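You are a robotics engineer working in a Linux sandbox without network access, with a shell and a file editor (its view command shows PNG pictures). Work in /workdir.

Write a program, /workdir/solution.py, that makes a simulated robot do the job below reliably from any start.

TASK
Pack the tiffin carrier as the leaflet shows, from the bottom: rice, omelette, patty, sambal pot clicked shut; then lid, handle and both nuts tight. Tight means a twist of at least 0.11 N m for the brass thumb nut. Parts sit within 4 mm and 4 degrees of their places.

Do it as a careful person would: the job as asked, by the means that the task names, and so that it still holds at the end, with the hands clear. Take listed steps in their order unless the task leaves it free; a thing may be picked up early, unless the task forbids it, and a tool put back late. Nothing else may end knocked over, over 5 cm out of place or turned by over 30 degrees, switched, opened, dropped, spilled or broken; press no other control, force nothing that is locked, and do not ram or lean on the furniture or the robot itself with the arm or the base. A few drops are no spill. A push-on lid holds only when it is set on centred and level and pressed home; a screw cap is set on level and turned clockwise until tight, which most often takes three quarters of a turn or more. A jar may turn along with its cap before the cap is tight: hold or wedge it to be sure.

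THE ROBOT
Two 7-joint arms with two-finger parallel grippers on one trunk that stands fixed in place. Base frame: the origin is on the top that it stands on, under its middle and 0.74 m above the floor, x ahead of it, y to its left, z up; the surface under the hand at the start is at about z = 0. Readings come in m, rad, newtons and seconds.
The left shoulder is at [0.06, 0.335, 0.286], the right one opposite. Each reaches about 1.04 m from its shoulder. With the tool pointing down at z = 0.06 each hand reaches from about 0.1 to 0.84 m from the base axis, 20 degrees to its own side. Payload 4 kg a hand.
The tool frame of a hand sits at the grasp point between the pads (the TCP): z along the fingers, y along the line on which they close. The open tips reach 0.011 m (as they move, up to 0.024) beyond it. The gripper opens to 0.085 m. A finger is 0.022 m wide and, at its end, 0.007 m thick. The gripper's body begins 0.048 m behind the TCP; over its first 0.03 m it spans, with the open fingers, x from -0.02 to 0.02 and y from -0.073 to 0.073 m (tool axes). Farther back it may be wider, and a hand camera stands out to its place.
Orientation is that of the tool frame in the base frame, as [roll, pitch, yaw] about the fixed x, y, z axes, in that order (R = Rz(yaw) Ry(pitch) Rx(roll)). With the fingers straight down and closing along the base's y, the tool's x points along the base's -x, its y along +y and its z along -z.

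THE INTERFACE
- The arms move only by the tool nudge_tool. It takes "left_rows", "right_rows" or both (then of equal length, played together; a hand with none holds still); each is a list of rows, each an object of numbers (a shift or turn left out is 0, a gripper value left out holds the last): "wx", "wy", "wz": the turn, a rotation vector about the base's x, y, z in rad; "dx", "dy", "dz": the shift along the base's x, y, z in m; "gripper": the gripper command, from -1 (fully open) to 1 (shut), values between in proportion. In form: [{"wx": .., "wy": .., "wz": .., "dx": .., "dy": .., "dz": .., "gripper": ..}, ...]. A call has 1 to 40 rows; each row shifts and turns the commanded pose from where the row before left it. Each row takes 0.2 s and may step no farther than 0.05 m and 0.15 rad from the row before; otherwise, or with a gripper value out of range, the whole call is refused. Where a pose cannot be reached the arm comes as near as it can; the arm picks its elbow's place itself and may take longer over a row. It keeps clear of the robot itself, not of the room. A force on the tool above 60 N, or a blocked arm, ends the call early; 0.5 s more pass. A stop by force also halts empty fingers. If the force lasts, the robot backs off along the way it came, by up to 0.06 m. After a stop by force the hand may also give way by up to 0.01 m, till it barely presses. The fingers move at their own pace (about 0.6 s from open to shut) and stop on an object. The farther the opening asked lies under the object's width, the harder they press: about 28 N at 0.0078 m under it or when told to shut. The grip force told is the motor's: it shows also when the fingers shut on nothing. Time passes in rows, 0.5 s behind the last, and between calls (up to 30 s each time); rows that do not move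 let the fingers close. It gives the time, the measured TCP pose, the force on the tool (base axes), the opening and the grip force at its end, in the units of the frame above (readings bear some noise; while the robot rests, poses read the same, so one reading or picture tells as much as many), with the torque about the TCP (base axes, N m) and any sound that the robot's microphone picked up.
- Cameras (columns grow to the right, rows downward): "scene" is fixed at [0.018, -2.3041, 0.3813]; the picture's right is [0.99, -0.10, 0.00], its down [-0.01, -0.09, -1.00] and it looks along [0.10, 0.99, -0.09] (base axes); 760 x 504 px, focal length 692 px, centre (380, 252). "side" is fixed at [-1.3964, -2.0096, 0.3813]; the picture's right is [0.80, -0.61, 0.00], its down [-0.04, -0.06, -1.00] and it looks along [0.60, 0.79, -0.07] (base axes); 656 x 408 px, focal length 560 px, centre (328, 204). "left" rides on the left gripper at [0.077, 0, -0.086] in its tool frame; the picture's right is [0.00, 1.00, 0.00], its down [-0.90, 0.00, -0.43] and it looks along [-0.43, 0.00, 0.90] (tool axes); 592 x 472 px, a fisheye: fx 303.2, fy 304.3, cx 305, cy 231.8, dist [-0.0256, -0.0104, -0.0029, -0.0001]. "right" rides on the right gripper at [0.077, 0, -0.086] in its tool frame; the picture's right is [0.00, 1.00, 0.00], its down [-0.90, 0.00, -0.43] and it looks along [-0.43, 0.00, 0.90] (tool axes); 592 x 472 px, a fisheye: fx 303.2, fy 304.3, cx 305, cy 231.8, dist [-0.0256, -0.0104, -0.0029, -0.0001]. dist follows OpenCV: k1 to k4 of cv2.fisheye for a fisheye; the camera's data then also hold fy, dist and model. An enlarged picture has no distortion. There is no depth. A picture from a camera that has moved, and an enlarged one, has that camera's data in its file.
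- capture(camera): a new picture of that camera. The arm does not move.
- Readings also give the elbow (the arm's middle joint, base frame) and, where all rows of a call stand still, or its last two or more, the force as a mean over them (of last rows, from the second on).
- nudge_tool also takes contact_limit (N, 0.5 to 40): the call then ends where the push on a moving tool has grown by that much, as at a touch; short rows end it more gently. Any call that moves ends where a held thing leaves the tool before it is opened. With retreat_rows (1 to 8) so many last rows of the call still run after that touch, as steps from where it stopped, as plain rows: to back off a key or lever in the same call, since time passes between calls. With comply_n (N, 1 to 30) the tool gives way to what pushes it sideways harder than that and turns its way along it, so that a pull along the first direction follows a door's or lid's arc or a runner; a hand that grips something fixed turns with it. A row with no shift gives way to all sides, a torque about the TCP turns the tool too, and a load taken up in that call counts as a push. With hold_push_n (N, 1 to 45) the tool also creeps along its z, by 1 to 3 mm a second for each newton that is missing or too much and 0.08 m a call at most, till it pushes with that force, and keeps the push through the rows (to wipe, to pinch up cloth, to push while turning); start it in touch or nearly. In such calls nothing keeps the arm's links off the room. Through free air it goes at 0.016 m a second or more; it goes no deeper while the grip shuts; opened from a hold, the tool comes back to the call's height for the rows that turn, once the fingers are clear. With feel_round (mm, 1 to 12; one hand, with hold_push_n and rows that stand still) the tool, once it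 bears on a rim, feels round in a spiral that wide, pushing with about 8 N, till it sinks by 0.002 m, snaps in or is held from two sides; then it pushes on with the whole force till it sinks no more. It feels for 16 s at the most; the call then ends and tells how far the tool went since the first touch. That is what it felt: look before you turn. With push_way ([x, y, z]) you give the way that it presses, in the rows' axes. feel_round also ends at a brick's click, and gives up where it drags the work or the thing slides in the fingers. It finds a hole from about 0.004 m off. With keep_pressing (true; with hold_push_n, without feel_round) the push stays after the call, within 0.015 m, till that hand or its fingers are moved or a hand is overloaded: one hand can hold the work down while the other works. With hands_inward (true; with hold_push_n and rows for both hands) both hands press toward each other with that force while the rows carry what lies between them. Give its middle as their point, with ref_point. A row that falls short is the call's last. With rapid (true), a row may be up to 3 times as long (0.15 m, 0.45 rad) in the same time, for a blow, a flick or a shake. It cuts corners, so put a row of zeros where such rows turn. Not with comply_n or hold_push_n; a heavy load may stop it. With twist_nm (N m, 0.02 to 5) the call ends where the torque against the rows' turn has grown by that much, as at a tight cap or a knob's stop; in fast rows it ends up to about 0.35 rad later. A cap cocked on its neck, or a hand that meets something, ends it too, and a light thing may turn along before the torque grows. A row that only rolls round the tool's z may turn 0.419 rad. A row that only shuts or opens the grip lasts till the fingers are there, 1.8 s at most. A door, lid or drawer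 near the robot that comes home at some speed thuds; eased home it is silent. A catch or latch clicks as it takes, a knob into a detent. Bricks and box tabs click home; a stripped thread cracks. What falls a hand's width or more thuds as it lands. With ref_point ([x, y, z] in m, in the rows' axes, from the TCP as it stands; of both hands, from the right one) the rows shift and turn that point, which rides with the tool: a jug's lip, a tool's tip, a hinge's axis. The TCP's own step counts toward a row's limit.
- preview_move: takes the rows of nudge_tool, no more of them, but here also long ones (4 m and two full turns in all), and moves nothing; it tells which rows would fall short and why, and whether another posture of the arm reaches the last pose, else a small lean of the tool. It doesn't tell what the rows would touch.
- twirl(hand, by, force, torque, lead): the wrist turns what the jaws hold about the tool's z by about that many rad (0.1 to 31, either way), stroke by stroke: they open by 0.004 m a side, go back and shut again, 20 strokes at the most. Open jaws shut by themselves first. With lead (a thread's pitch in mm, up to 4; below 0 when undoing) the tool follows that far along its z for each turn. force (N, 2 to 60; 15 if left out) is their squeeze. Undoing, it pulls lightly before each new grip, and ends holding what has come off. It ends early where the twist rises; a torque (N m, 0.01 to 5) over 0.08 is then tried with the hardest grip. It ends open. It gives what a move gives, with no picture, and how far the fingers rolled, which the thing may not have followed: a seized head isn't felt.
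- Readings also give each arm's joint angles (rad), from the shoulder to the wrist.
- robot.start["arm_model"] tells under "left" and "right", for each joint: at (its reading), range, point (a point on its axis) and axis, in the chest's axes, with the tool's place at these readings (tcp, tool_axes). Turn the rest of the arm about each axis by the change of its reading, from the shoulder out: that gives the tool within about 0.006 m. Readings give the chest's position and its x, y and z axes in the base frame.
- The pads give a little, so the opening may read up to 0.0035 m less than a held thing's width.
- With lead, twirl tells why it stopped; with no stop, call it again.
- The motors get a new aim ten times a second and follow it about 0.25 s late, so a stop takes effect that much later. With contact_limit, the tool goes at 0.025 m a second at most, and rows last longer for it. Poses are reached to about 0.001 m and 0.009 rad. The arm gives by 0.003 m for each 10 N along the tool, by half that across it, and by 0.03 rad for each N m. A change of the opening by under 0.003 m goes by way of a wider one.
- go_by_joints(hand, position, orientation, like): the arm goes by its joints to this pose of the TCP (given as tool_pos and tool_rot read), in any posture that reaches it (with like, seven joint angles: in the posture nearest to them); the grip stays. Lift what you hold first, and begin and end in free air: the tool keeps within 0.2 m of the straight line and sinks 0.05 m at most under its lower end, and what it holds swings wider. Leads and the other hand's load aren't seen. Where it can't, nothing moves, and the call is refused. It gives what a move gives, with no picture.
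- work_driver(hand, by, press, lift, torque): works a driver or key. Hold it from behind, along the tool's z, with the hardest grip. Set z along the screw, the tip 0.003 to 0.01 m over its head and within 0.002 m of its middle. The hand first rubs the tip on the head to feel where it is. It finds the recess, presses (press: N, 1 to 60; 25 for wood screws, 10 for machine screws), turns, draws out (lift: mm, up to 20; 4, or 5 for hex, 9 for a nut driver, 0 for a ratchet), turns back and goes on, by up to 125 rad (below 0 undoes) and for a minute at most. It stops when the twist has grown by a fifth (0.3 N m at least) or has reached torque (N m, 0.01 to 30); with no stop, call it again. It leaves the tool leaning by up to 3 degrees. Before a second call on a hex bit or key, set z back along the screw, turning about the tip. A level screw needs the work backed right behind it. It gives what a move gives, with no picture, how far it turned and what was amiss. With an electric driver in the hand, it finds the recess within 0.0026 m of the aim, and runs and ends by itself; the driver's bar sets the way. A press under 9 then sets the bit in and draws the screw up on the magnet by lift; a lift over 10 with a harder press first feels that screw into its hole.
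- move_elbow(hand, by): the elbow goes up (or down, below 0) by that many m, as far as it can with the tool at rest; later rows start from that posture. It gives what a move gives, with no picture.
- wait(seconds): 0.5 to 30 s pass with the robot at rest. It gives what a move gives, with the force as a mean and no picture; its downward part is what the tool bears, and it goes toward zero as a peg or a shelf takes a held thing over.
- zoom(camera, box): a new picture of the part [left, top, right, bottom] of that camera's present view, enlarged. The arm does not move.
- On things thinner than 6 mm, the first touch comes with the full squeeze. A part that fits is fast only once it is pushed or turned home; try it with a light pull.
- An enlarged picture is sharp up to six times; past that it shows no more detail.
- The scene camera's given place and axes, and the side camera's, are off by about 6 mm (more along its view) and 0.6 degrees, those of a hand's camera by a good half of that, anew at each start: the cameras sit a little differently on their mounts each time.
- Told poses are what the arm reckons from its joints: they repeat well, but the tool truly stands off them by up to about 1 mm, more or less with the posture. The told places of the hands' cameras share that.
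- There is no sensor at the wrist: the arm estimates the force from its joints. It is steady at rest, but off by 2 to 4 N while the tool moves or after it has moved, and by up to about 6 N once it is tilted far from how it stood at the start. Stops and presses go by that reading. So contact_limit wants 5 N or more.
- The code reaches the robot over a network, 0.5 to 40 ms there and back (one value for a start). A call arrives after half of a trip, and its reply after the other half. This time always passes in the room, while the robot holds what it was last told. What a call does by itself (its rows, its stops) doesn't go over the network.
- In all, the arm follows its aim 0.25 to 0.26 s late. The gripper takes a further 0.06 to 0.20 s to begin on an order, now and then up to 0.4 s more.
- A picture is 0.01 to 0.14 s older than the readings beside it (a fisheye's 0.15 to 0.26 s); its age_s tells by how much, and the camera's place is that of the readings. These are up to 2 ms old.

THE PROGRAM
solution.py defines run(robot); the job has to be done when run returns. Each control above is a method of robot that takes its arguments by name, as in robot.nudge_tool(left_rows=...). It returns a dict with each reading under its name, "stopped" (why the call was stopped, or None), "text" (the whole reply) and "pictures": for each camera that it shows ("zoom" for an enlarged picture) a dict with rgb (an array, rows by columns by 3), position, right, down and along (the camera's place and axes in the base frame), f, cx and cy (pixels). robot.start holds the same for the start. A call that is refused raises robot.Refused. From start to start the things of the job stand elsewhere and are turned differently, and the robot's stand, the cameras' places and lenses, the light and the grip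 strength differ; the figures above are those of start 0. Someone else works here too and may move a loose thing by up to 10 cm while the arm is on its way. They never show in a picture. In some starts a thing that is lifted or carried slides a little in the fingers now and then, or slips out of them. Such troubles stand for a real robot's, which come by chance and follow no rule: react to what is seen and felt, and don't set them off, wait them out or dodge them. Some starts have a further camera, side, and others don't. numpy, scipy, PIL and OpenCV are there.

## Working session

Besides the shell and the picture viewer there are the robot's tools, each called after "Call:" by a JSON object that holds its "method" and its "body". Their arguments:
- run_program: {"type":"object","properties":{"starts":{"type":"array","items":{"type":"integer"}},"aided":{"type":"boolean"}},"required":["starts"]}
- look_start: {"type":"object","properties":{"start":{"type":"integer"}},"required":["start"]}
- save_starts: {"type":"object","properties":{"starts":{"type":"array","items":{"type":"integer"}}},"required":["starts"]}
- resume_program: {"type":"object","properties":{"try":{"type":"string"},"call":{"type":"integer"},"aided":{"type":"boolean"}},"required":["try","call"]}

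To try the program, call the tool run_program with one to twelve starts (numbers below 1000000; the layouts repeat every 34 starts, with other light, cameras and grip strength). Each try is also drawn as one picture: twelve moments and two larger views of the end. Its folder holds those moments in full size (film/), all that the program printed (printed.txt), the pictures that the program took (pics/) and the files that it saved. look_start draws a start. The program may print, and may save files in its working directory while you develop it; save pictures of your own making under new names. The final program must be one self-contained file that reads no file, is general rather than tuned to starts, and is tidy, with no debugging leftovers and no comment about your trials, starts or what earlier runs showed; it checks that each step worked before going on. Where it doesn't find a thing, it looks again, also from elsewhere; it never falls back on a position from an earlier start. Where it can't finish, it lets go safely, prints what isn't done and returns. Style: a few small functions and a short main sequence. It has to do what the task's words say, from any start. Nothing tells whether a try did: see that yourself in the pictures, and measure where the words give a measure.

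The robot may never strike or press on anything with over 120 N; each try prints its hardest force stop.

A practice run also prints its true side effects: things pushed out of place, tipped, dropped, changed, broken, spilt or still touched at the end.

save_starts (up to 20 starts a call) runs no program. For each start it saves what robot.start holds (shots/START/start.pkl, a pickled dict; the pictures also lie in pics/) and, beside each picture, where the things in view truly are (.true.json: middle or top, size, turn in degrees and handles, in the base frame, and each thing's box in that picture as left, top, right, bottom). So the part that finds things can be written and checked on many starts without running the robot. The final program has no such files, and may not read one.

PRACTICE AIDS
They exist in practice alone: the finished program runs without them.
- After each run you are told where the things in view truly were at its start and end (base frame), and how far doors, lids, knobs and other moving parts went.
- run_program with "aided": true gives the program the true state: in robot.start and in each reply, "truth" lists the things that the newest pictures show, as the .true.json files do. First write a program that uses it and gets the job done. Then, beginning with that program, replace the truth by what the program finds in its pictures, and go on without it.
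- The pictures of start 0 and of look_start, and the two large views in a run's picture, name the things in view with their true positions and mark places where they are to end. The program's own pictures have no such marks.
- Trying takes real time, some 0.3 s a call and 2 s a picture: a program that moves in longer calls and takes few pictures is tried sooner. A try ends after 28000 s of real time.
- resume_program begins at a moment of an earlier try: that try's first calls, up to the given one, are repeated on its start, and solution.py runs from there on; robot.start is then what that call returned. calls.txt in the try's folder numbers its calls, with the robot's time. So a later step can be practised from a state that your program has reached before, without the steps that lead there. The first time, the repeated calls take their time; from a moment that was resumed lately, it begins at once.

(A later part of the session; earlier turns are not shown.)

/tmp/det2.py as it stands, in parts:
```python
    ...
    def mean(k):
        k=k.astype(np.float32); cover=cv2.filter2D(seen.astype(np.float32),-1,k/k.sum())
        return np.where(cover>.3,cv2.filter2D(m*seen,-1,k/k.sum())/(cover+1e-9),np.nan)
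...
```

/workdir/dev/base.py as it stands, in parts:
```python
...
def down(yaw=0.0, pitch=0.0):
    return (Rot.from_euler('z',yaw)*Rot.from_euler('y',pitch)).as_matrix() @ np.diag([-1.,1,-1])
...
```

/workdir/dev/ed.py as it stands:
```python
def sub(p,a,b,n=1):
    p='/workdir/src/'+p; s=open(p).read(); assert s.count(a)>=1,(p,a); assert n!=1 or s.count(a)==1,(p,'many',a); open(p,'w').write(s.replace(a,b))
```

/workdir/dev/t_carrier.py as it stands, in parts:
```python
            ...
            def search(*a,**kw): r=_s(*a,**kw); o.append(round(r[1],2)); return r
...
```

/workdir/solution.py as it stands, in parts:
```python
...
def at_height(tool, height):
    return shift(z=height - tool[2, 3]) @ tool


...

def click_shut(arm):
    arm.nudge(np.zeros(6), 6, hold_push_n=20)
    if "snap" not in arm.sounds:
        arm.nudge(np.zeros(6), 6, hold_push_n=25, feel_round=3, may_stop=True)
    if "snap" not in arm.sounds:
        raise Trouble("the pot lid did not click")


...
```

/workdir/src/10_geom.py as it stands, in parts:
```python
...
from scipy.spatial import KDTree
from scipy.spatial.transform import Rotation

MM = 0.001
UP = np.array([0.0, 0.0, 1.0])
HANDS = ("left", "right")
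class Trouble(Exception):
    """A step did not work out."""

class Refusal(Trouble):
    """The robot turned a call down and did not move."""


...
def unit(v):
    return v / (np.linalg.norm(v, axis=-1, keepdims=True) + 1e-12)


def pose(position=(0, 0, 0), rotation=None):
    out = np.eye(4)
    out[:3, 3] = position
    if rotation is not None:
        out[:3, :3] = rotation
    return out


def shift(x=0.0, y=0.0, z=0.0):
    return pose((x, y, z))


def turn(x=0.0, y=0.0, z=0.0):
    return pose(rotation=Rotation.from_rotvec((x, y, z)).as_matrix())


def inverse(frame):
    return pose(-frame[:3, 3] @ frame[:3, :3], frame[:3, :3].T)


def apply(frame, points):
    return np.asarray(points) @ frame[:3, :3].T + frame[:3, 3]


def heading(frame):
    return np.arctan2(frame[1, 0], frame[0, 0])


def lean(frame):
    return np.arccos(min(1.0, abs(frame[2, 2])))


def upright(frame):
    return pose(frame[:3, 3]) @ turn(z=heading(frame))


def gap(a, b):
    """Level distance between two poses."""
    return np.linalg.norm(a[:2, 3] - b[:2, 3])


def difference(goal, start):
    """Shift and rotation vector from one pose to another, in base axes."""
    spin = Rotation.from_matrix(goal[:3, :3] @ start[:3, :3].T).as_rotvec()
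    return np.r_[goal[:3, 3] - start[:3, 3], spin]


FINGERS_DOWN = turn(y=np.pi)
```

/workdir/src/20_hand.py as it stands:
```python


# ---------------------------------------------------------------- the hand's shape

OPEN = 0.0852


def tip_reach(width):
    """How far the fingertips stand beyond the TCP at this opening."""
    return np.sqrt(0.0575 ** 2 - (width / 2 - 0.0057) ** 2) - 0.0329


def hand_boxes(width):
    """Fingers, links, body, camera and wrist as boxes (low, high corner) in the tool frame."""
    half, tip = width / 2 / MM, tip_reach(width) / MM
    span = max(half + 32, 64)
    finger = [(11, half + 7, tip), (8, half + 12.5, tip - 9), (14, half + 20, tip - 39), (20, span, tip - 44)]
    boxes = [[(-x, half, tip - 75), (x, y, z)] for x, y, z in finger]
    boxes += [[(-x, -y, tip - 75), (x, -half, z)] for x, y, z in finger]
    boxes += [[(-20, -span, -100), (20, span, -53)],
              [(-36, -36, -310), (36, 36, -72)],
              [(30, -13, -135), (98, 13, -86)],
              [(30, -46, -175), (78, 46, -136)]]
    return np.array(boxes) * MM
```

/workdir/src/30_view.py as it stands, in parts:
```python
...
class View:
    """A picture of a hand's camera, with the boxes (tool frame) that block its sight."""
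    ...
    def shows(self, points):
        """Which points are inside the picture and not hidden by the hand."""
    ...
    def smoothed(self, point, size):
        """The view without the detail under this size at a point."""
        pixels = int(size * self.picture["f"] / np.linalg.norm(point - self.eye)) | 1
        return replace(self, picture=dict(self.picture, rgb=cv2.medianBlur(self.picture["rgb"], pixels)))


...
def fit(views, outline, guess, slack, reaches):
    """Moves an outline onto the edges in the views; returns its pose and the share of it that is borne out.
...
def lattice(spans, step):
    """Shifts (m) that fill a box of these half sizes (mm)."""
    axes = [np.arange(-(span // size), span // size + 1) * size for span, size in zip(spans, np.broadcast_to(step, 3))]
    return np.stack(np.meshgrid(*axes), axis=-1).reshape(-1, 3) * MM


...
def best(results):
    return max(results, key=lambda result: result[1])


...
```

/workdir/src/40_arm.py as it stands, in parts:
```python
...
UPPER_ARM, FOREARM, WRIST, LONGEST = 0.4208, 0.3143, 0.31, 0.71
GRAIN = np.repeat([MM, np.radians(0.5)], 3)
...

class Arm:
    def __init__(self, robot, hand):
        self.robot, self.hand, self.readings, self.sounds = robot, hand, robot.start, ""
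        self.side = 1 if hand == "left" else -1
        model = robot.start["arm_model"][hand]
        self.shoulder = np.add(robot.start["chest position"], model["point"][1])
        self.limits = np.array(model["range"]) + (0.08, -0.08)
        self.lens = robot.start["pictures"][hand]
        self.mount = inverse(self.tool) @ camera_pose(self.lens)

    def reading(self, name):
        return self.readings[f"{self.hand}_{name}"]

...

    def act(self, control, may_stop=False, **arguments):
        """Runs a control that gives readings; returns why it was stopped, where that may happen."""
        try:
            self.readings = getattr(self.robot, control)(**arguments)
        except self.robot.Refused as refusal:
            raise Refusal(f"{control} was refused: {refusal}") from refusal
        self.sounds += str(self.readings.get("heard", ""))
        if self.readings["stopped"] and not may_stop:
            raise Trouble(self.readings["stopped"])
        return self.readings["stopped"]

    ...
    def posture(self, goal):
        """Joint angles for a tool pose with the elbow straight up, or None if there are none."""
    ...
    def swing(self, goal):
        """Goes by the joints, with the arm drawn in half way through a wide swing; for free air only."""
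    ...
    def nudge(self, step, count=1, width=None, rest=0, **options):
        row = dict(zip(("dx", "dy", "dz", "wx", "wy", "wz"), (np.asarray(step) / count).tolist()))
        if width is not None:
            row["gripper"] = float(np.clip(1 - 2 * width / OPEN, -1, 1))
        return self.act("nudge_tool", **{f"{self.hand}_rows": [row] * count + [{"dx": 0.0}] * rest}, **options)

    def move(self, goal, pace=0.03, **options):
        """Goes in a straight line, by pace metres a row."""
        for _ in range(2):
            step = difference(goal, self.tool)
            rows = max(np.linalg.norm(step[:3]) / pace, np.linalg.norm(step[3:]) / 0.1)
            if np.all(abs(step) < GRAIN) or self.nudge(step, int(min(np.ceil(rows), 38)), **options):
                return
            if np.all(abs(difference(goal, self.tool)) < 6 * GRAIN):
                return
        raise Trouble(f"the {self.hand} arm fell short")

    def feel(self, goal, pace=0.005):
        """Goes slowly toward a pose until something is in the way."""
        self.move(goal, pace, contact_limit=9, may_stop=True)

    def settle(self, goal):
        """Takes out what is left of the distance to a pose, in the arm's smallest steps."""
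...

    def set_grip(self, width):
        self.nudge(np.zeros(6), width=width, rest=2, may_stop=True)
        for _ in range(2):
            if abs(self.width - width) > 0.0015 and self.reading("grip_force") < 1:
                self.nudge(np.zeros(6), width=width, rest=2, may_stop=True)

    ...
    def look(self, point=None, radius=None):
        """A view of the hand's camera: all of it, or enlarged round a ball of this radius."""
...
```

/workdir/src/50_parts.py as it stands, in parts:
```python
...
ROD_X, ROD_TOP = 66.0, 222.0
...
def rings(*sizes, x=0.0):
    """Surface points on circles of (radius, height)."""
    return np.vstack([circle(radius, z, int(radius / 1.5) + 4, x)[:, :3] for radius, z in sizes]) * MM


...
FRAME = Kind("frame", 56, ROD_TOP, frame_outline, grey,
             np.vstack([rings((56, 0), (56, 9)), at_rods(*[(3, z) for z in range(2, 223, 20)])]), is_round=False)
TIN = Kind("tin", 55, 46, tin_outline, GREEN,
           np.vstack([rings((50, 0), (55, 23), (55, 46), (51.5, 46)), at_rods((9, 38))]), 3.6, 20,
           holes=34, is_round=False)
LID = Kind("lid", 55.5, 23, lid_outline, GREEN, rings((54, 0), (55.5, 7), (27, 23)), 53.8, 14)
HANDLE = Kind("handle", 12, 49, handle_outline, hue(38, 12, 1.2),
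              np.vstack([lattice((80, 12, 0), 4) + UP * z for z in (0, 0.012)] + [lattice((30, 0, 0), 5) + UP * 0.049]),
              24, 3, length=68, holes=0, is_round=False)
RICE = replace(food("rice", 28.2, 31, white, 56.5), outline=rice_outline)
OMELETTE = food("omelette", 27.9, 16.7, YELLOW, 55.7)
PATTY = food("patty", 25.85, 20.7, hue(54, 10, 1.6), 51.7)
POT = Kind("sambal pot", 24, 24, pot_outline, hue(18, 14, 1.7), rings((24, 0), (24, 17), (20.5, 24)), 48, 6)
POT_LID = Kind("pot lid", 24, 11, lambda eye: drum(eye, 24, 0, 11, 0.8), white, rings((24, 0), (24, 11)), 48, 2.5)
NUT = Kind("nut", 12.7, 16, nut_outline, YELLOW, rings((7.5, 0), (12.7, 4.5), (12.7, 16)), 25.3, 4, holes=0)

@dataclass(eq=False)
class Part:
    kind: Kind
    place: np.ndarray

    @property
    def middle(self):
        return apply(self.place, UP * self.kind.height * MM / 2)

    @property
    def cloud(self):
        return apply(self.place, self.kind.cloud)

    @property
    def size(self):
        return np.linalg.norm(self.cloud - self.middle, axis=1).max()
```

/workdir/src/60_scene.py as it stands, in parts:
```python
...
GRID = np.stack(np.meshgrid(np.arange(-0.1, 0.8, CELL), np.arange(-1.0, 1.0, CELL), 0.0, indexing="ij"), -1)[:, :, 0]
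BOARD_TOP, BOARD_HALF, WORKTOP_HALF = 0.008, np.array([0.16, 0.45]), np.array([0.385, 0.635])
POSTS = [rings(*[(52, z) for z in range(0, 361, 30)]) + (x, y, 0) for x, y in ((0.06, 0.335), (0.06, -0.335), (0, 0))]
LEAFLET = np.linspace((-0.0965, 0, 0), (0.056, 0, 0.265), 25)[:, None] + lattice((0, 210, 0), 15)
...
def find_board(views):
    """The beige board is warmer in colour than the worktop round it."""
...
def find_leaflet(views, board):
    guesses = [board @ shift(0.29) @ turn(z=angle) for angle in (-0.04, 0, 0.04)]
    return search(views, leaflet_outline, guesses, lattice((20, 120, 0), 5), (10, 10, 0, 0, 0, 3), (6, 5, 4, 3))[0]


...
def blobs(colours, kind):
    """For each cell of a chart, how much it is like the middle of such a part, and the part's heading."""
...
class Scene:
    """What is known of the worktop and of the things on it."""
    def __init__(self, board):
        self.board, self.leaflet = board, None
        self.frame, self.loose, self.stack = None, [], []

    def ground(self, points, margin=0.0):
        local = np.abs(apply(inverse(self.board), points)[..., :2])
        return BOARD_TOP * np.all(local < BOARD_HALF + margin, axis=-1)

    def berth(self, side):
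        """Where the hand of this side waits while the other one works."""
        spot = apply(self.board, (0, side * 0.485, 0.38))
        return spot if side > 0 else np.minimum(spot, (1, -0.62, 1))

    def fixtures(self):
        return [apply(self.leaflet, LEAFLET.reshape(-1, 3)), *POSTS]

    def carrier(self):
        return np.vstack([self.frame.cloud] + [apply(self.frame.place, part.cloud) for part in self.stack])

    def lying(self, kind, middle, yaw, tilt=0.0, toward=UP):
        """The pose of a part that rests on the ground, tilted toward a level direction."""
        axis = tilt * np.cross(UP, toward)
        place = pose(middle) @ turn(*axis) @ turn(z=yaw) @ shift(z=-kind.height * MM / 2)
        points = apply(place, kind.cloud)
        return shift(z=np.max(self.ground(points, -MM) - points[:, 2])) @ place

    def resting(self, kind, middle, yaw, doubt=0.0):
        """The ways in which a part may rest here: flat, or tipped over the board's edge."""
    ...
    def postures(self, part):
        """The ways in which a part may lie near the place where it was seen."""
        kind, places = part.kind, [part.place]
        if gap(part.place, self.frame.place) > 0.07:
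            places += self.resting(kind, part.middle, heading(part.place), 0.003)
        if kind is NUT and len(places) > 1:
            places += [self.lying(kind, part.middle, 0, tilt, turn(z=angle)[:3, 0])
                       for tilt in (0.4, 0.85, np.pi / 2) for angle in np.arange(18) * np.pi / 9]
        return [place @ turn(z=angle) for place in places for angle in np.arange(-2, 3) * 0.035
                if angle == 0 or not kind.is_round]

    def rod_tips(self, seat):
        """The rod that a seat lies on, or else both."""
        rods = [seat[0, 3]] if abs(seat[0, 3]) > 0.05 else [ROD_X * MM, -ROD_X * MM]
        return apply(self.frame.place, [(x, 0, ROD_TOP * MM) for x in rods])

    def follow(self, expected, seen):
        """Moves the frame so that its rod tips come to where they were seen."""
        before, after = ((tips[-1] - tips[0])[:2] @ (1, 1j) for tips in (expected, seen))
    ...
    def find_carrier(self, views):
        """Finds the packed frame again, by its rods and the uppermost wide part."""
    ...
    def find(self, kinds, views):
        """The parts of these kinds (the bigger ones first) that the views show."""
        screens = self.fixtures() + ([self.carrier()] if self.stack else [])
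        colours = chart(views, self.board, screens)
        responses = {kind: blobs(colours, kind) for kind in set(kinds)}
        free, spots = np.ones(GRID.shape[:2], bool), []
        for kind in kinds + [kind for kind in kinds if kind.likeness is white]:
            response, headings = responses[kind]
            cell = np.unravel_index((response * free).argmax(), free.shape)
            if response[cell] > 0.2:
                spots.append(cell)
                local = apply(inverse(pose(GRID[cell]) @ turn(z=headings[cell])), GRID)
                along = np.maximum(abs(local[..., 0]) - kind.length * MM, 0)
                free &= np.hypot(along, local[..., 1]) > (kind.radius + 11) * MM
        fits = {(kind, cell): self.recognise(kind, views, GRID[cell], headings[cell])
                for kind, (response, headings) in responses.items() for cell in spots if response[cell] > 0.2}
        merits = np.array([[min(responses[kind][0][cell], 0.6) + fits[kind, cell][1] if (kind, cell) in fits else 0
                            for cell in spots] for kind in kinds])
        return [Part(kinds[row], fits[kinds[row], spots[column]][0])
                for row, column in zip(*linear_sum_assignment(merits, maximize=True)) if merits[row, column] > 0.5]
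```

```bash
cd /workdir; cp -r src src_010; python - <<'E'
import sys; sys.path.insert(0,'dev')
from ed import sub
# ---- geometry
sub('10_geom.py','from scipy.spatial.transform import Rotation','from scipy.spatial.distance import cdist\nfrom scipy.spatial.transform import Rotation')
sub('10_geom.py','''FINGERS_DOWN = turn(y=np.pi)
''','''def at_height(frame, height):
    return shift(z=height - frame[2, 3]) @ frame


FINGERS_DOWN = turn(y=np.pi)


def plumb(tool):
    return upright(tool @ FINGERS_DOWN) @ FINGERS_DOWN
''')
sub('20_hand.py','''    return np.array(boxes) * MM
''','''    return np.array(boxes) * MM


def clearance(tool, boxes, points):
    """The least distance from boxes that ride with the tool to these points."""
    points = apply(inverse(tool), points)
    points = points[np.all(np.abs(points[:, :2]) < 0.2, axis=1)][:, None]
    return np.linalg.norm(np.maximum(np.maximum(boxes[:, 0] - points, points - boxes[:, 1]), 0), axis=2).min(initial=1)
''')
# ---- arm
sub('40_arm.py','''class Arm:
''','''def skeleton(shoulder, tool):
    """Points along the post, upper arm, forearm and wrist of an arm with its elbow up."""
    wrist = apply(tool, (0, 0, -WRIST))
    span, ahead = np.linalg.norm(wrist - shoulder), unit(wrist - shoulder)
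    along = (span ** 2 + UPPER_ARM ** 2 - FOREARM ** 2) / (2 * span)
    elbow = shoulder + along * ahead + np.sqrt(max(UPPER_ARM ** 2 - along ** 2, 0)) * unit(UP - ahead[2] * ahead)
    joints = np.array([shoulder * (1, 1, 0), shoulder, elbow, wrist, apply(tool, (0, 0, -0.08))])
    return np.linspace(joints[:-1], joints[1:], 16, axis=1)


class Arm:
''')
sub('40_arm.py','''    def act(self, control''','''    @property
    def is_holding(self):
        return self.reading("grip_force") > 0.8 and self.width > 0.0015

    def act(self, control''')
sub('40_arm.py','''        """Goes in a straight line, by pace metres a row."""
        for _ in range(2):
            step = difference(goal, self.tool)
            rows = max(np.linalg.norm(step[:3]) / pace, np.linalg.norm(step[3:]) / 0.1)
            if np.all(abs(step) < GRAIN) or self.nudge(step, int(min(np.ceil(rows), 38)), **options):
                return
            if np.all(abs(difference(goal, self.tool)) < 6 * GRAIN):
                return
''','''        """Goes in a straight line, by pace metres a row; returns why it was stopped, where that may happen."""
        for _ in range(2):
            step = difference(goal, self.tool)
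            if np.all(abs(step) < GRAIN):
                return None
            rows = max(np.linalg.norm(step[:3]) / pace, np.linalg.norm(step[3:]) / 0.1)
            stop = self.nudge(step, int(min(np.ceil(rows), 38)), **options)
            if stop or np.all(abs(difference(goal, self.tool)) < 6 * GRAIN):
                return stop
''')
sub('40_arm.py','''        self.move(goal, pace, contact_limit=9, may_stop=True)
''','''        return self.move(goal, pace, contact_limit=9, may_stop=True)
''')
sub('40_arm.py','''    def set_grip(self, width):''','''    def roll_to(self, angle):
        """Turns the hand about its own axis, to this angle of the last joint."""
        by = angle - self.side * self.reading("joint angles")[6]
        self.nudge(np.r_[0, 0, 0, by * self.tool[:3, 2]], 1 + int(abs(by) / 0.14))

    def set_grip(self, width):''')
# ---- parts
sub('50_parts.py','''

@dataclass(eq=False)
class Part:''','''FILLINGS = (RICE, OMELETTE, PATTY, POT, POT_LID)

# The parts from the bottom up, each with its seat: along the line of the rods, and over the frame's foot.
ORDER = [(TIN, 0, 4.5), (RICE, 0, 9), (TIN, 0, 46.5), (OMELETTE, 0, 51), (TIN, 0, 88.5), (PATTY, 0, 93), (TIN, 0, 130.5),
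         (POT, 0, 135), (POT_LID, 0, 152), (LID, 0, 173), (HANDLE, 0, 196), (NUT, ROD_X, 215), (NUT, -ROD_X, 215)]


@dataclass(eq=False)
class Part:''')
# ---- scene
sub('60_scene.py','rings(*[(52, z)','rings(*[(55, z)')
sub('60_scene.py','''        self.frame, self.loose, self.stack = None, [], []
''','''        self.frame, self.loose, self.stack = None, [], []
        self.mishaps, self.misses = [], []      # tool poses where a step failed; parts that a close look did not show

    @property
    def to_pack(self):
        return [kind for kind, _, _ in ORDER[len(self.stack):]]

    @property
    def seat(self):
        """Where the next part belongs; a filling goes in the middle of what it rests on."""
        kind, x, z = ORDER[len(self.stack)]
        middle = self.stack[-1].place[:2, 3] if kind in FILLINGS else (x * MM, 0)
        return self.frame.place @ shift(*middle, z * MM)

    def is_on_carrier(self, part):
        return gap(part.place, self.frame.place) < 0.075

    def add_to_stack(self, part):
        self.loose.remove(part)
        self.stack.append(Part(part.kind, inverse(self.frame.place) @ part.place))
        self.mishaps.clear()
''')
sub('60_scene.py','''        kind, places = part.kind, [part.place]
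        if gap(part.place, self.frame.place) > 0.07:
            places += self.resting(kind, part.middle, heading(part.place), 0.003)
        if kind is NUT and len(places) > 1:''','''        kind, places = part.kind, [part.place]
        if not self.is_on_carrier(part):
            places += self.resting(kind, part.middle, heading(part.place), 0.003)
        if kind is NUT and len(places) > 1:''')
sub('60_scene.py','''    def rod_tips(self, seat):
        """The rod that a seat lies on, or else both."""
        rods = [seat[0, 3]] if abs(seat[0, 3]) > 0.05 else [ROD_X * MM, -ROD_X * MM]
        return apply(self.frame.place, [(x, 0, ROD_TOP * MM) for x in rods])

    def follow(self, expected, seen):
        """Moves the frame so that its rod tips come to where they were seen."""''','''    def rod_tips(self):
        """The rod that the next seat lies on, or else both."""
        offset = ORDER[len(self.stack)][1]
        return apply(self.frame.place, [(x * MM, 0, ROD_TOP * MM) for x in ([offset] if offset else [ROD_X, -ROD_X])])

    def follow(self, expected, seen):
        """Moves the frame so that one or two of its points come to where they were seen."""''')
sub('60_scene.py','''        responses = {kind: blobs(colours, kind) for kind in set(kinds)}
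''','''        responses = {kind: blobs(colours, kind) for kind in set(kinds)}
        for miss in self.misses:
            if miss.kind in responses:
                responses[miss.kind][0][np.linalg.norm((GRID - miss.middle)[..., :2], axis=-1) < 0.02] -= 0.1
''')
E
cat > src/70_plan.py <<'E'


# ---------------------------------------------------------------- choosing grips and ways

TRAVEL_HEIGHT, SIGHT_GAP = 0.33, 0.025
WIDE_GAP, NARROW_GAP = 0.016, 0.009     # by how much the fingers open wider than a part
BACK = shift(z=-0.05)                   # from a grip to where the fingers are clear
CORNERS = np.indices((2, 2, 2)).reshape(3, -1).T


def hold_on(kind, pitch=0.0, along=0.0, side=0, angle=0.0):
    """A tool pose in a part's frame, leaning about the line on which the fingers close."""
    tips = kind.tips * MM / (2 if pitch and kind.is_soft else 1) + 0.004 * abs(np.sin(pitch))
    return (turn(z=angle) @ shift(along, side * 0.053, tips) @ turn(y=pitch)
            @ shift(-0.007 * np.sign(pitch), 0, tip_reach(kind.span * MM)) @ FINGERS_DOWN)


def plain_holds(kind):
    """Holds that suit the carrier. A tin is pinched by its wall, a little away from the ear on the camera's side."""
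    return [hold_on(kind, side=side, angle=-0.21 * side) for side in ((1, -1) if kind is TIN else (0,))]


def odd_holds(kind, place):
    """Holds for a part in an awkward place, each with the hold that stands in for it when setting the part down."""
    if kind is NUT and lean(place) > 1.0:
        deep = shift(z=tip_reach(kind.span * MM) - 0.004) @ FINGERS_DOWN
        return [(shift(z=0.01) @ turn(y=sign * pitch) @ deep,
                 shift(z=0.0118) @ turn(y=sign * np.pi / 4) @ shift(z=tip_reach(kind.span * MM)) @ FINGERS_DOWN)
                for pitch in (0.8, 1.0, 1.2) for sign in (1, -1)]
    pitches = (0, 0.2, -0.2, 0.4, -0.4, 0.6, -0.6, 0.78, -0.78)
    if kind is TIN:
        holds = [hold_on(kind, pitch, 0, side, angle)
                 for pitch in pitches[:5] for side in (1, -1) for angle in (0.7, 0, -0.7)]
    else:
        alongs = (0, 0.045, -0.045) if kind is HANDLE else (0,)
        holds = [hold_on(kind, pitch, along) for pitch in pitches for along in alongs]
    return list(zip(holds, holds))


def spins(kind):
    return [turn(z=angle) for angle in np.arange(0, 360, 10 if kind.is_round else 180) * np.pi / 180]


def aligned(kind, place, hold, tool):
    """The grip on a part that is turned most nearly as this tool pose."""
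    angle = heading(inverse(place) @ tool @ inverse(hold))
    return place @ turn(z=angle if kind.is_round else np.pi * np.round(angle / np.pi)) @ hold


def load_box(kind, hold):
    points = apply(inverse(hold), kind.cloud)
    return np.array([[points.min(axis=0), points.max(axis=0)]])


class Planner:
    """Judges tool poses for one part among the things that stand round it."""

    def __init__(self, scene, part=None):
        self.scene, self.part = scene, part

    @cached_property
    def points(self):
        others = [other.cloud for other in self.scene.loose if other is not self.part]
        return np.vstack([*self.scene.fixtures(), self.scene.carrier(), *others])

    @property
    def opening(self):
        return NARROW_GAP if self.scene.is_on_carrier(self.part) else WIDE_GAP

    def room(self, tool, boxes):
        """The free space round boxes that ride with the tool."""
        corners = apply(tool, boxes[:, CORNERS, np.arange(3)].reshape(-1, 3))
        to_walls = WORKTOP_HALF - apply(inverse(self.scene.board), corners)[:, :2]
        to_ground = corners[:, 2] - self.scene.ground(corners, 2 * MM)
        return min(clearance(tool, boxes, self.points), to_walls.min() - 0.005, 6 * to_ground.min())

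    def can_reach(self, arm, tool):
        """Whether the arm gets to a pose, well clear of its own post and of the other arm at its berth."""
        if arm.posture(tool) is None:
            return False
        berth = pose(self.scene.berth(-arm.side)) @ FINGERS_DOWN
        own, other = skeleton(arm.shoulder, tool), np.vstack(skeleton(arm.shoulder * (1, -1, 1), berth))
        return (gap(tool, berth) > 0.24 and cdist(np.vstack(own), other).min() > 0.135
                and clearance(tool, hand_boxes(OPEN), np.vstack([own[0], other])) > 0.08)

    def aloft(self, arm, tool):
        """A pose over this one from which the arm can swing: within reach and away from the walls."""
        lifted = at_height(tool, max(TRAVEL_HEIGHT, tool[2, 3]))
        for spot in (lifted, plumb(lifted)):
            wrist = arm.wrist(spot)
            spare = np.sqrt((LONGEST - 0.015) ** 2 - wrist[2] ** 2) / np.linalg.norm(wrist[:2]) - 1
            spot = shift(*wrist[:2] * min(spare, 0)) @ spot
            excess = np.maximum(apply(inverse(self.scene.board), spot[:3, 3])[:2] + 0.15 - WORKTOP_HALF, 0)
            spot = pose(-self.scene.board[:3, :2] @ excess) @ spot
            if arm.posture(spot) is not None:
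                break
        return spot

    def way_up(self, arm, tool):
        """From a working pose straight up as far as the arm goes, then to where it can swing."""
        steps = (at_height(tool, height) for height in np.arange(TRAVEL_HEIGHT, tool[2, 3], -0.015))
        return next((step for step in steps if arm.posture(step) is not None), tool), self.aloft(arm, tool)

    def merit(self, arm, tool, hold, opening, lowest=0.15):
        """Free space on the way to a pose, less a little for drawbacks; minus infinity if the pose won't do."""
        if lean(tool) > 0.95 or tool[2, 2] > 0 or not self.can_reach(arm, tool):
            return -np.inf
        kind, hand = self.part.kind, hand_boxes(self.part.kind.span * MM + opening)
        room = self.room(tool, hand)
        raised, aloft = self.way_up(arm, tool @ BACK)
        if room < 0.002 or raised[2, 3] < lowest or not (self.can_reach(arm, raised) and self.can_reach(arm, aloft)):
            return -np.inf
        loaded = np.vstack([hand, load_box(kind, hold)])
        room = min(room, self.room(tool @ BACK, hand),
                   *(self.room(raised + share * (aloft - raised), loaded) for share in (0, 0.5)))
        failures = sum(gap(tool, bad) < 0.1 and np.linalg.norm(difference(tool, bad)[3:]) < 0.35
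                       for bad in self.scene.mishaps)
        drawbacks = 0.002 * abs(arm.posture(tool)[6]) + 0.01 * lean(tool) + 0.006 * failures
        return min(room, 0.015) - drawbacks if room > 0.002 else -np.inf

    def options(self, arm, place, hold, opening, lowest=0.15):
        """The usable tool poses for a part at a place, the best first."""
        tools = [place @ spin @ hold for spin in spins(self.part.kind)]
        found = [(tool, self.merit(arm, tool, hold, opening, lowest)) for tool in tools]
        return sorted((option for option in found if option[1] > -np.inf), key=lambda option: -option[1])

    def vantage(self, arm, tool, boxes, targets):
        """The tool pose shifted so that its camera sees all these points, from as nearly overhead as can be."""
        overhead = np.mean(targets, axis=0) - (tool @ arm.mount)[:3, 3]
        for offset in sorted(lattice((140, 140, 0), 10), key=np.linalg.norm):
            spot = shift(*(overhead + offset)[:2]) @ tool
            sight = View(arm.lens, spot @ arm.mount, spot, np.delete(boxes, (10, 11), axis=0))
            if sight.shows(targets).all() and self.can_reach(arm, spot) and self.room(spot, boxes) > 0.012:
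                return spot
        return None

    def seating(self, arm, hold):
        """The best tool pose for the part's seat, the poses from which to sight the carrier first, and its merit."""
        kind, tips = self.part.kind, self.scene.rod_tips()
        height = tips[0][2] + SIGHT_GAP + hold[2, 3]
        boxes = np.vstack([hand_boxes(kind.span * MM), load_box(kind, hold)])
        for tool, merit in self.options(arm, self.scene.seat, hold, NARROW_GAP, height)[:5]:
            over = at_height(tool, height)
            sights = [over] if kind in FILLINGS else [self.vantage(arm, over, boxes, tip + lattice((14, 14, 0), 14))
                                                      for tip in tips]
            if all(sight is not None for sight in sights):
                return tool, sights, merit
        return None

    def picks(self, arm, hold):
        return [(tool, merit - 0.05 * max(np.linalg.norm(arm.wrist(tool)) - 0.5, 0))
                for tool, merit in self.options(arm, self.part.place, hold, self.opening)[:1]]

    def free_spot(self, arm, hold, next_arm):
        """A tool pose that sets the part down on a clear flat spot, handy for the next arm."""
        kind = self.part.kind
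        size = np.linalg.norm(kind.cloud[:, :2], axis=1).max()
        spots = apply(self.scene.board, lattice((260, 520, 0), 20))
        spots = spots[self.scene.ground(spots, size + 0.02) == self.scene.ground(spots, -size)]
        clear = KDTree(self.points[:, :2]).query(spots[:, :2])[0] - size
        strain = sum(np.abs(np.linalg.norm(spots[:, :2] - each.shoulder[:2], axis=1) - 0.42) for each in (arm, next_arm))
        distance = np.linalg.norm(spots - self.part.middle, axis=1)
        for index in np.argsort(0.15 * strain + 0.08 * distance - np.minimum(clear, 0.07))[:20]:
            for yaw in np.arange(1 if kind.is_round else 4) * np.pi / 4 if clear[index] > 0.02 else ():
                place = self.scene.lying(kind, spots[index], yaw)
                found = self.options(arm, place, hold, WIDE_GAP)
                if found and any(self.options(next_arm, place, plain, WIDE_GAP) for plain in plain_holds(kind)):
                    return found[0][0]
        return None

    def plan(self, arms):
        """An arm, a hold and the tool's pose at the part; and a spot to set it down, if one hold won't do it all."""
        kind = self.part.kind
        holds = plain_holds(kind)
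        if kind in FILLINGS and self.scene.is_on_carrier(self.part):
            holds += [hold_on(kind, along=along) for along in (0.007, -0.007)]
        placers = [(arm, hold, found[2]) for arm in arms for hold in holds if (found := self.seating(arm, hold))]
        direct = [((arm, hold, tool, None), min(merit, seating + 0.008))
                  for arm, hold, seating in placers for tool, merit in self.picks(arm, hold)]
        if direct:
            return best(direct)[0]
        relayed = [((arm, hold, tool, stand_in), merit) for hold, stand_in in odd_holds(kind, self.part.place)
                   for arm in arms for tool, merit in self.picks(arm, hold)]
        for (arm, hold, tool, stand_in), _ in sorted(relayed, key=lambda option: -option[1]):
            for placer, _, _ in sorted(placers, key=lambda option: option[0] is not arm):
                if (spot := self.free_spot(arm, stand_in, placer)) is not None:
                    return arm, hold, tool, spot
        raise Trouble(f"there is no way to take hold of the {kind.name}")
E
cat > src/75_handle.py <<'E'


# ---------------------------------------------------------------- looking closely, gripping, fastening

OVERSHOOT, SEAT_TOLERANCE = 0.003, 0.003
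TIGHT = 0.16


def close_view(arm, part, margin):
    view = arm.look(part.middle, part.size + margin)
    return view.smoothed(part.middle, 0.0025) if part.kind.is_soft else view


def reaches(kind):
    return (2, 1.5, 1, 1) if kind.is_soft else (2, 1.5, 1, 0.7, 0.5)


def locate(arm, kind, guesses, span=9, screens=()):
    """The pose of a resting part within so many mm of the guesses, seen from close by."""
    view = close_view(arm, Part(kind, guesses[0]), span * MM)
    view = replace(view, screens=[*view.screens, *screens])
    slack = (3, 3, 2, 8, 8, 0) if kind is NUT else (3, 3, 0.7, 1.5, 1.5, 0 if kind.is_round else 4)
    place, score = search([view], kind.outline, guesses, lattice((span, span, 0), 1), slack, reaches(kind), tries=8)
    if score < 0.4:
        raise Missing(f"the {kind.name} is not where it was")
    return place


def locate_rod(arm, sight, tip):
    arm.move(sight)
    for span in (8, 20):
        place, score = search([arm.look(tip, (span + 12) * MM)], tip_outline, [pose(tip)],
                              lattice((span, span, 0), 0.3), (2, 2, 0.5, 0, 0, 0), (0.5, 0.4, 0.3, 0.2))
        if score > 0.4:
            return place[:3, 3]
    raise Missing("the carrier is not where it was")


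def check_grip(arm, kind):
    if not arm.is_holding or abs(arm.width - kind.span * MM) > (0.006 if kind.is_soft else 0.0025):
        raise Trouble(f"the fingers have no proper hold on the {kind.name}")


def hold_seen(arm, kind, hold):
    """How the part really sits between the fingers."""
    place = arm.tool @ inverse(hold)
    view = close_view(arm, Part(kind, place), 0.008)
    check_grip(arm, kind)
    guesses = [arm.tool @ turn(y=angle) @ inverse(hold) for angle in ((0,) if kind.is_soft else (0, 0.1, -0.1))]
    slack = (2, 0.5, 2, 0, 0, 0) if kind.is_soft else (2, 0.5, 2, 1, 2, 0 if kind.is_round else 2)
    results = [fit([view], kind.outline, place, slack, (3, *reaches(kind))),
               search([view], kind.outline, guesses, lattice((6, 0, 8), 1) @ arm.tool[:3, :3].T, slack, reaches(kind))]
    place, score = results[int(results[1][1] > results[0][1] + 0.05)]
    if score < 0.3:
        raise Trouble(f"the {kind.name} does not show between the fingers")
    return inverse(place) @ arm.tool


def move_in(arm, grip):
    """Brings the open fingers round a part, along their own direction."""
    arm.settle(grip @ BACK)
    arm.move(grip, 0.005, contact_limit=9)
    arm.settle(grip)


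def squeeze(arm, kind):
    """Grips a hard part fully, and food just firmly enough to carry it."""
    for width in kind.span * MM - np.arange(0.0018, 0.008, 0.0005) if kind.is_soft else ():
        arm.set_grip(width + 0.0052)
        arm.set_grip(width)
        if arm.reading("grip_force") > 3.0:
            break
    if not kind.is_soft:
        arm.set_grip(0.0)
    check_grip(arm, kind)


def lower(arm, kind, goal):
    """Brings the held part down to its rest, food without pressing it."""
    if kind.is_soft:
        arm.move(shift(z=0.0015) @ goal, 0.005)
    else:
        arm.feel(shift(z=-OVERSHOOT) @ goal)


def line_up(arm, kind, hold, tool, place, height):
    """Brings the held part exactly over a place, its foot at this height; returns the hold and the goal."""
    arm.move(at_height(tool, height + hold[2, 3]), 0.008, contact_limit=9)
    hold = hold_seen(arm, kind, hold)
    tool = aligned(kind, place, hold, tool)
    if lean(tool) > 0.3:
        raise Trouble(f"the {kind.name} has turned in the fingers")
    arm.settle(at_height(tool, height + hold[2, 3]))
    return hold, tool


def thread(arm, kind, hold):
    """Lets the rods into the holes, and sees that they have not pushed the part askew."""
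    arm.feel(shift(z=-0.011) @ arm.tool)
    change = difference(inverse(hold_seen(arm, kind, hold)), inverse(hold))
    if np.linalg.norm(change[:3]) > 0.003 or np.linalg.norm(change[3:5]) > 0.05:
        raise Trouble(f"the {kind.name} has caught on a rod")


def click_shut(arm):
    arm.nudge(np.zeros(6), 6, hold_push_n=20)
    if "snap" not in arm.sounds:
        arm.nudge(np.zeros(6), 6, hold_push_n=25, feel_round=3, may_stop=True)
    if "snap" not in arm.sounds:
        raise Trouble("the pot lid did not click")


def screw_down(arm):
    """Turns the nut between the fingers, a stroke at a time, until it takes the full twist."""
    stop = None
    for _ in range(20):
        arm.roll_to(-1.5)
        arm.settle(plumb(arm.tool))
        if stop := arm.act("twirl", may_stop=True, hand=arm.hand, by=2.8, force=20, torque=TIGHT, lead=1.0):
            break
    if "torque asked for" not in str(stop):
        raise Trouble(f"the nut did not tighten: {stop or 'it turns freely'}")
E
cat > src/80_job.py <<'E'


# ---------------------------------------------------------------- the job

PLAINEST_FIRST = [TIN, LID, HANDLE, OMELETTE, PATTY, POT, NUT, FRAME, RICE, POT_LID]
ATTEMPTS = 8


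@dataclass
class Load:
    """A part in a hand: the tool's pose in the part's frame, and where the tool took it up."""
    arm: Arm
    part: Part
    hold: np.ndarray
    origin: np.ndarray


class Job:
    def __init__(self, robot):
        self.arms = [Arm(robot, hand) for hand in HANDS]
        self.scene = Scene(find_board([arm.view(arm.lens) for arm in self.arms]))
        self.load = None
        self.lookout = None     # the arm, part and pose of a trip to the carrier that is not yet finished
        self.pot_is_shut = False

    # ---- moving about

    def station(self, arm, point):
        """A pose high over the worktop, with the camera on the inner side."""
        return Planner(self.scene).aloft(arm, pose(point) @ turn(z=arm.side * np.pi / 2) @ FINGERS_DOWN)

    def rise(self, arm):
        for tool in Planner(self.scene).way_up(arm, arm.tool):
            arm.move(tool, 0.04)

    def park(self, arm):
        spot = self.station(arm, self.scene.berth(arm.side))
        if gap(arm.tool, spot) > 0.02 or arm.tool[2, 3] < TRAVEL_HEIGHT:
            self.rise(arm)
            arm.swing(spot)

    def park_both(self):
        for arm in sorted(self.arms, key=lambda arm: -gap(arm.tool, pose(self.scene.berth(arm.side)))):
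            self.park(arm)

    def go_to(self, arm, tool, width=None):
        """Clears the other arm away, swings over a pose and comes down to it."""
        self.park(next(other for other in self.arms if other is not arm))
        if np.any(abs(difference(tool, arm.tool)) > 20 * GRAIN):
            raised, aloft = Planner(self.scene).way_up(arm, tool)
            self.rise(arm)
            arm.swing(aloft)
            arm.move(raised)
        arm.move(tool, width=width)
        if width is not None and abs(arm.width - width) > 0.002:
            arm.set_grip(width)

    # ---- finding the things

    def calibrate(self):
        for arm in self.arms:
            arm.calibrate()

    def overview(self, x, y):
        views, (left, right) = [], self.arms
        for arm, reach in ((right, 0.44), (left, 0.14), (left, 0.36), (right, 0.16)):
            self.rise(arm)
            arm.swing(self.station(arm, apply(self.scene.board, (x, arm.side * (reach + y), 0.41))))
            views.append(arm.look())
        return views

    def survey(self):
        """Looks over the whole worktop, and again from elsewhere while anything is missing."""
        scene, views = self.scene, []
        kinds = sorted(scene.to_pack + [FRAME] * (not scene.stack), key=PLAINEST_FIRST.index)
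        for x, y in ((0.02, 0), (-0.06, 0.06)):
            views += self.overview(x, y)
            scene.board = fit(views, board_outline, scene.board, (10, 10, 0, 0, 0, 2), (6, 4, 3, 2))[0]
            scene.leaflet = find_leaflet(views, scene.board)
            if scene.stack:
                scene.frame.place = scene.find_carrier(views)
            parts = scene.find(kinds, views)
            if len(parts) == len(kinds) and not scene.misses:
                break
        scene.loose = [part for part in parts if part.kind is not FRAME]
        scene.frame = next((part for part in parts if part.kind is FRAME), scene.frame)
        if scene.frame is None:
            raise Trouble("the frame is not to be seen")

    def next_part(self):
        scene, kind = self.scene, self.scene.to_pack[0]
        parts = [part for part in scene.loose if part.kind is kind]
        if not parts:
            raise Trouble(f"the {kind.name} is not to be seen")
        return min(parts, key=lambda part: (not scene.is_on_carrier(part),
                                            apply(inverse(scene.board), part.middle)[1] < 0, part.middle[0]))

    def sight_carrier(self, sights):
        """Measures where the carrier stands: by what a filling is to rest on, or else by the tips of the rods."""
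        scene, load = self.scene, self.load
        if load.part.kind in FILLINGS:
            base, place = scene.stack[-1].kind, scene.frame.place @ scene.stack[-1].place
            load.arm.move(sights[0])
            found = locate(load.arm, base, [place], screens=load_box(load.part.kind, load.hold))
            scene.follow([place[:3, 3]], [found[:3, 3]])
        else:
            tips = scene.rod_tips()
            scene.follow(tips, [locate_rod(load.arm, sight, tip) for sight, tip in zip(sights, tips)])

    # ---- carrying the things

    def reach(self, arm, part, hold, tool):
        """Finds a part again from close by and puts the open fingers round it; False if it takes a new plan."""
        planner = Planner(self.scene, part)
        self.go_to(arm, tool @ BACK, part.kind.span * MM + planner.opening)
        try:
            part.place = locate(arm, part.kind, self.scene.postures(part))
        except Missing:
            self.scene.misses.append(part)
            raise
        grip = aligned(part.kind, part.place, hold, tool)
        if np.any(abs(difference(grip, tool)) > 25 * GRAIN) or planner.merit(arm, grip, hold, planner.opening) == -np.inf:
            return False
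        move_in(arm, grip)
        return True

    def lift(self, arm, part, hold):
        squeeze(arm, part.kind)
        self.load = Load(arm, part, hold, arm.tool)
        arm.move(arm.tool @ BACK, 0.01)
        check_grip(arm, part.kind)

    def release(self):
        load, self.load = self.load, None
        load.part.place = load.arm.tool @ inverse(load.hold)
        load.arm.set_grip(load.part.kind.span * MM + NARROW_GAP)
        load.arm.move(load.arm.tool @ BACK, 0.015)

    def set_down(self, spot):
        arm, part = self.load.arm, self.load.part
        self.go_to(arm, shift(z=0.05) @ spot @ BACK)
        if not any(arm.feel(tool, 0.008) for tool in (spot @ BACK, shift(z=0.012) @ spot)):
            lower(arm, part.kind, spot)
        self.release()
        part.place = self.scene.resting(part.kind, part.middle, heading(part.place))[0]

    def fetch(self, part):
        """Takes a part in a hold that suits its seat, by way of a free spot if need be."""
        for _ in range(ATTEMPTS):
            arm, hold, tool, spot = Planner(self.scene, part).plan(self.arms)
            if self.reach(arm, part, hold, tool):
                self.lift(arm, part, hold)
                if spot is None:
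                    return
                self.set_down(spot)
        raise Trouble(f"the {part.kind.name} could not be taken up")

    def carry_over(self):
        """Brings the held part over the carrier and sights it; returns the tool's rough pose at the seat."""
        load, planner = self.load, Planner(self.scene, self.load.part)
        seating = planner.seating(load.arm, load.hold)
        if seating is None:
            raise Trouble(f"the {load.arm.hand} arm has no way to the carrier")
        tool, sights, _ = seating
        self.lookout = load.arm, load.part, at_height(tool, sights[0][2, 3])
        self.go_to(load.arm, planner.way_up(load.arm, sights[0])[0])
        load.hold = hold_seen(load.arm, load.part.kind, load.hold)
        self.sight_carrier(sights)
        return tool

    def mount(self, tool):
        """Lowers the held part onto its seat, lets go and looks where it sits."""
        load, seat, rod_top = self.load, self.scene.seat, self.scene.rod_tips()[0][2]
        arm, kind, arm.sounds = load.arm, load.part.kind, ""
        first_touch = seat[2, 3] + 0.008 if kind.holes is None else rod_top - kind.holes * MM
        for height in (rod_top + SIGHT_GAP, first_touch + 0.004):
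            load.hold, tool = line_up(arm, kind, load.hold, tool, seat, height)
        if kind in (TIN, HANDLE):
            thread(arm, kind, load.hold)
        lower(arm, kind, tool)
        if kind is POT_LID:
            click_shut(arm)
            self.pot_is_shut = True
        elif abs(arm.tool[2, 3] - tool[2, 3]) > SEAT_TOLERANCE:
            raise Trouble(f"the {kind.name} does not come to its seat")
        self.release()
        load.part.place = locate(arm, kind, [load.part.place])

    def tighten(self, nut):
        """Screws a nut down and sees that it has come to the handle."""
        arm, hold = self.lookout[0], hold_on(NUT)
        grip = aligned(NUT, upright(nut.place), hold, arm.tool)
        self.go_to(arm, grip @ BACK, NUT.span * MM + NARROW_GAP)
        move_in(arm, grip)
        screw_down(arm)
        place = arm.tool @ inverse(hold)
        arm.move(arm.tool @ BACK, 0.015)
        nut.place = locate(arm, NUT, [place])
        if nut.place[2, 3] > self.scene.seat[2, 3] - 0.0035:
            raise Trouble("the nut has seized above the handle")

    def is_seated(self, part):
        return self.pot_is_shut if part.kind is POT_LID else gap(part.place, self.scene.seat) < 0.003

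    def pack_next(self):
        """Brings the next part to its seat and fastens it, if it is a nut."""
        part = self.next_part()
        for _ in range(ATTEMPTS):
            if self.is_seated(part):
                if part.kind is NUT:
                    self.tighten(part)
                self.scene.add_to_stack(part)
                self.lookout = None
                return
            self.fetch(part)
            self.mount(self.carry_over())
        raise Trouble(f"the {part.kind.name} does not stay on its seat")

    # ---- when something goes wrong

    def let_go(self):
        """Sets a load that is still held back where it came from, and frees fingers that grip anything else."""
        self.arms[0].act("wait", seconds=0.5)
        for arm in self.arms:
            arm.readings = self.arms[0].readings
            if self.load and self.load.arm is arm and arm.is_holding:
                self.set_down(self.load.origin)
            elif arm.is_holding:
                arm.set_grip(arm.width + NARROW_GAP)
        self.load = None

    def find_on_carrier(self):
        """Looks whether the part that was on its way there is on the carrier now."""
        (arm, part, tool), scene = self.lookout, self.scene
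        self.go_to(arm, tool, OPEN)
        guesses = [shift(z=-depth) @ scene.seat for depth in ((0, 0.003, 0.006) if part.kind is NUT else (0,))]
        try:
            part.place = locate(arm, part.kind, guesses, 24 if part.kind in FILLINGS else 5)
        except Missing:
            return False
        scene.loose = [other for other in scene.loose if other is not part] + [part]
        return True

    def recover(self):
        self.let_go()
        if not (self.lookout and self.find_on_carrier()):
            self.park_both()
            self.survey()

    def insist(self, step):
        """Does a step; after any trouble it looks at everything anew and tries again."""
        for attempt in range(ATTEMPTS):
            try:
                if attempt:
                    self.recover()
                return step()
            except Trouble as trouble:
                print(f"Trouble: {trouble}")
                self.scene.mishaps += [arm.tool for arm in self.arms]
        raise Trouble("too many attempts")

    def withdraw(self):
        for step in (self.let_go, self.park_both):
            try:
                step()
            except Trouble as trouble:
                print(f"The hands may not be clear: {trouble}")


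def run(robot):
    job = Job(robot)
    try:
        job.insist(job.calibrate)
        job.insist(job.survey)
        while job.scene.to_pack:
            job.insist(job.pack_next)
        print("The carrier is packed and both nuts are tight.")
    except Trouble:
        print("Not done:", ", ".join(kind.name for kind in job.scene.to_pack))
    job.withdraw()
E
python - <<'E'
import sys; sys.path.insert(0,'dev')
from ed import sub
sub('10_geom.py','''class Refusal(Trouble):''','''class Missing(Trouble):
    """A close look did not show what was expected."""


class Refusal(Trouble):''')
sub('80_job.py','''        arm, kind, arm.sounds = load.arm, load.part.kind, ""
''','''        arm, kind = load.arm, load.part.kind
''')
sub('75_handle.py','''def click_shut(arm):
    arm.nudge''','''def click_shut(arm):
    """Presses the pot lid home, feeling for the rim if it does not click at once."""
    arm.nudge''')
E
grep -n "sounds" src/*.py; grep -h snap runs/010_*/out.txt | cut -c1-200 | sort | uniq -c | head -20
```

```text
src/40_arm.py:26:        self.robot, self.hand, self.readings, self.sounds = robot, hand, robot.start, ""
src/40_arm.py:55:        self.sounds += str(self.readings.get("heard", ""))
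src/75_handle.py:108:    if "snap" not in arm.sounds:
src/75_handle.py:110:    if "snap" not in arm.sounds:
      1 [401 637s]   ! nudge_tool snap 
      1 [438 762s]   ! nudge_tool snap stopped in row 4 (right hand): the force on the tool changed by as much as was asked; the commanded pose now lies on the row's line, as far along as the tool got
      1 [478 756s]   ! nudge_tool snap stopped in row 4 (left hand): the force on the tool changed by as much as was asked; the commanded pose now lies on the row's line, as far along as the tool got
      1 [484 744s]   ! nudge_tool snap 
      1 [489 776s]   ! nudge_tool snap stopped in row 4 (right hand): the force on the tool changed by as much as was asked; the commanded pose now lies on the row's line, as far along as the tool got
      1 [566 920s]   ! nudge_tool snap 
```

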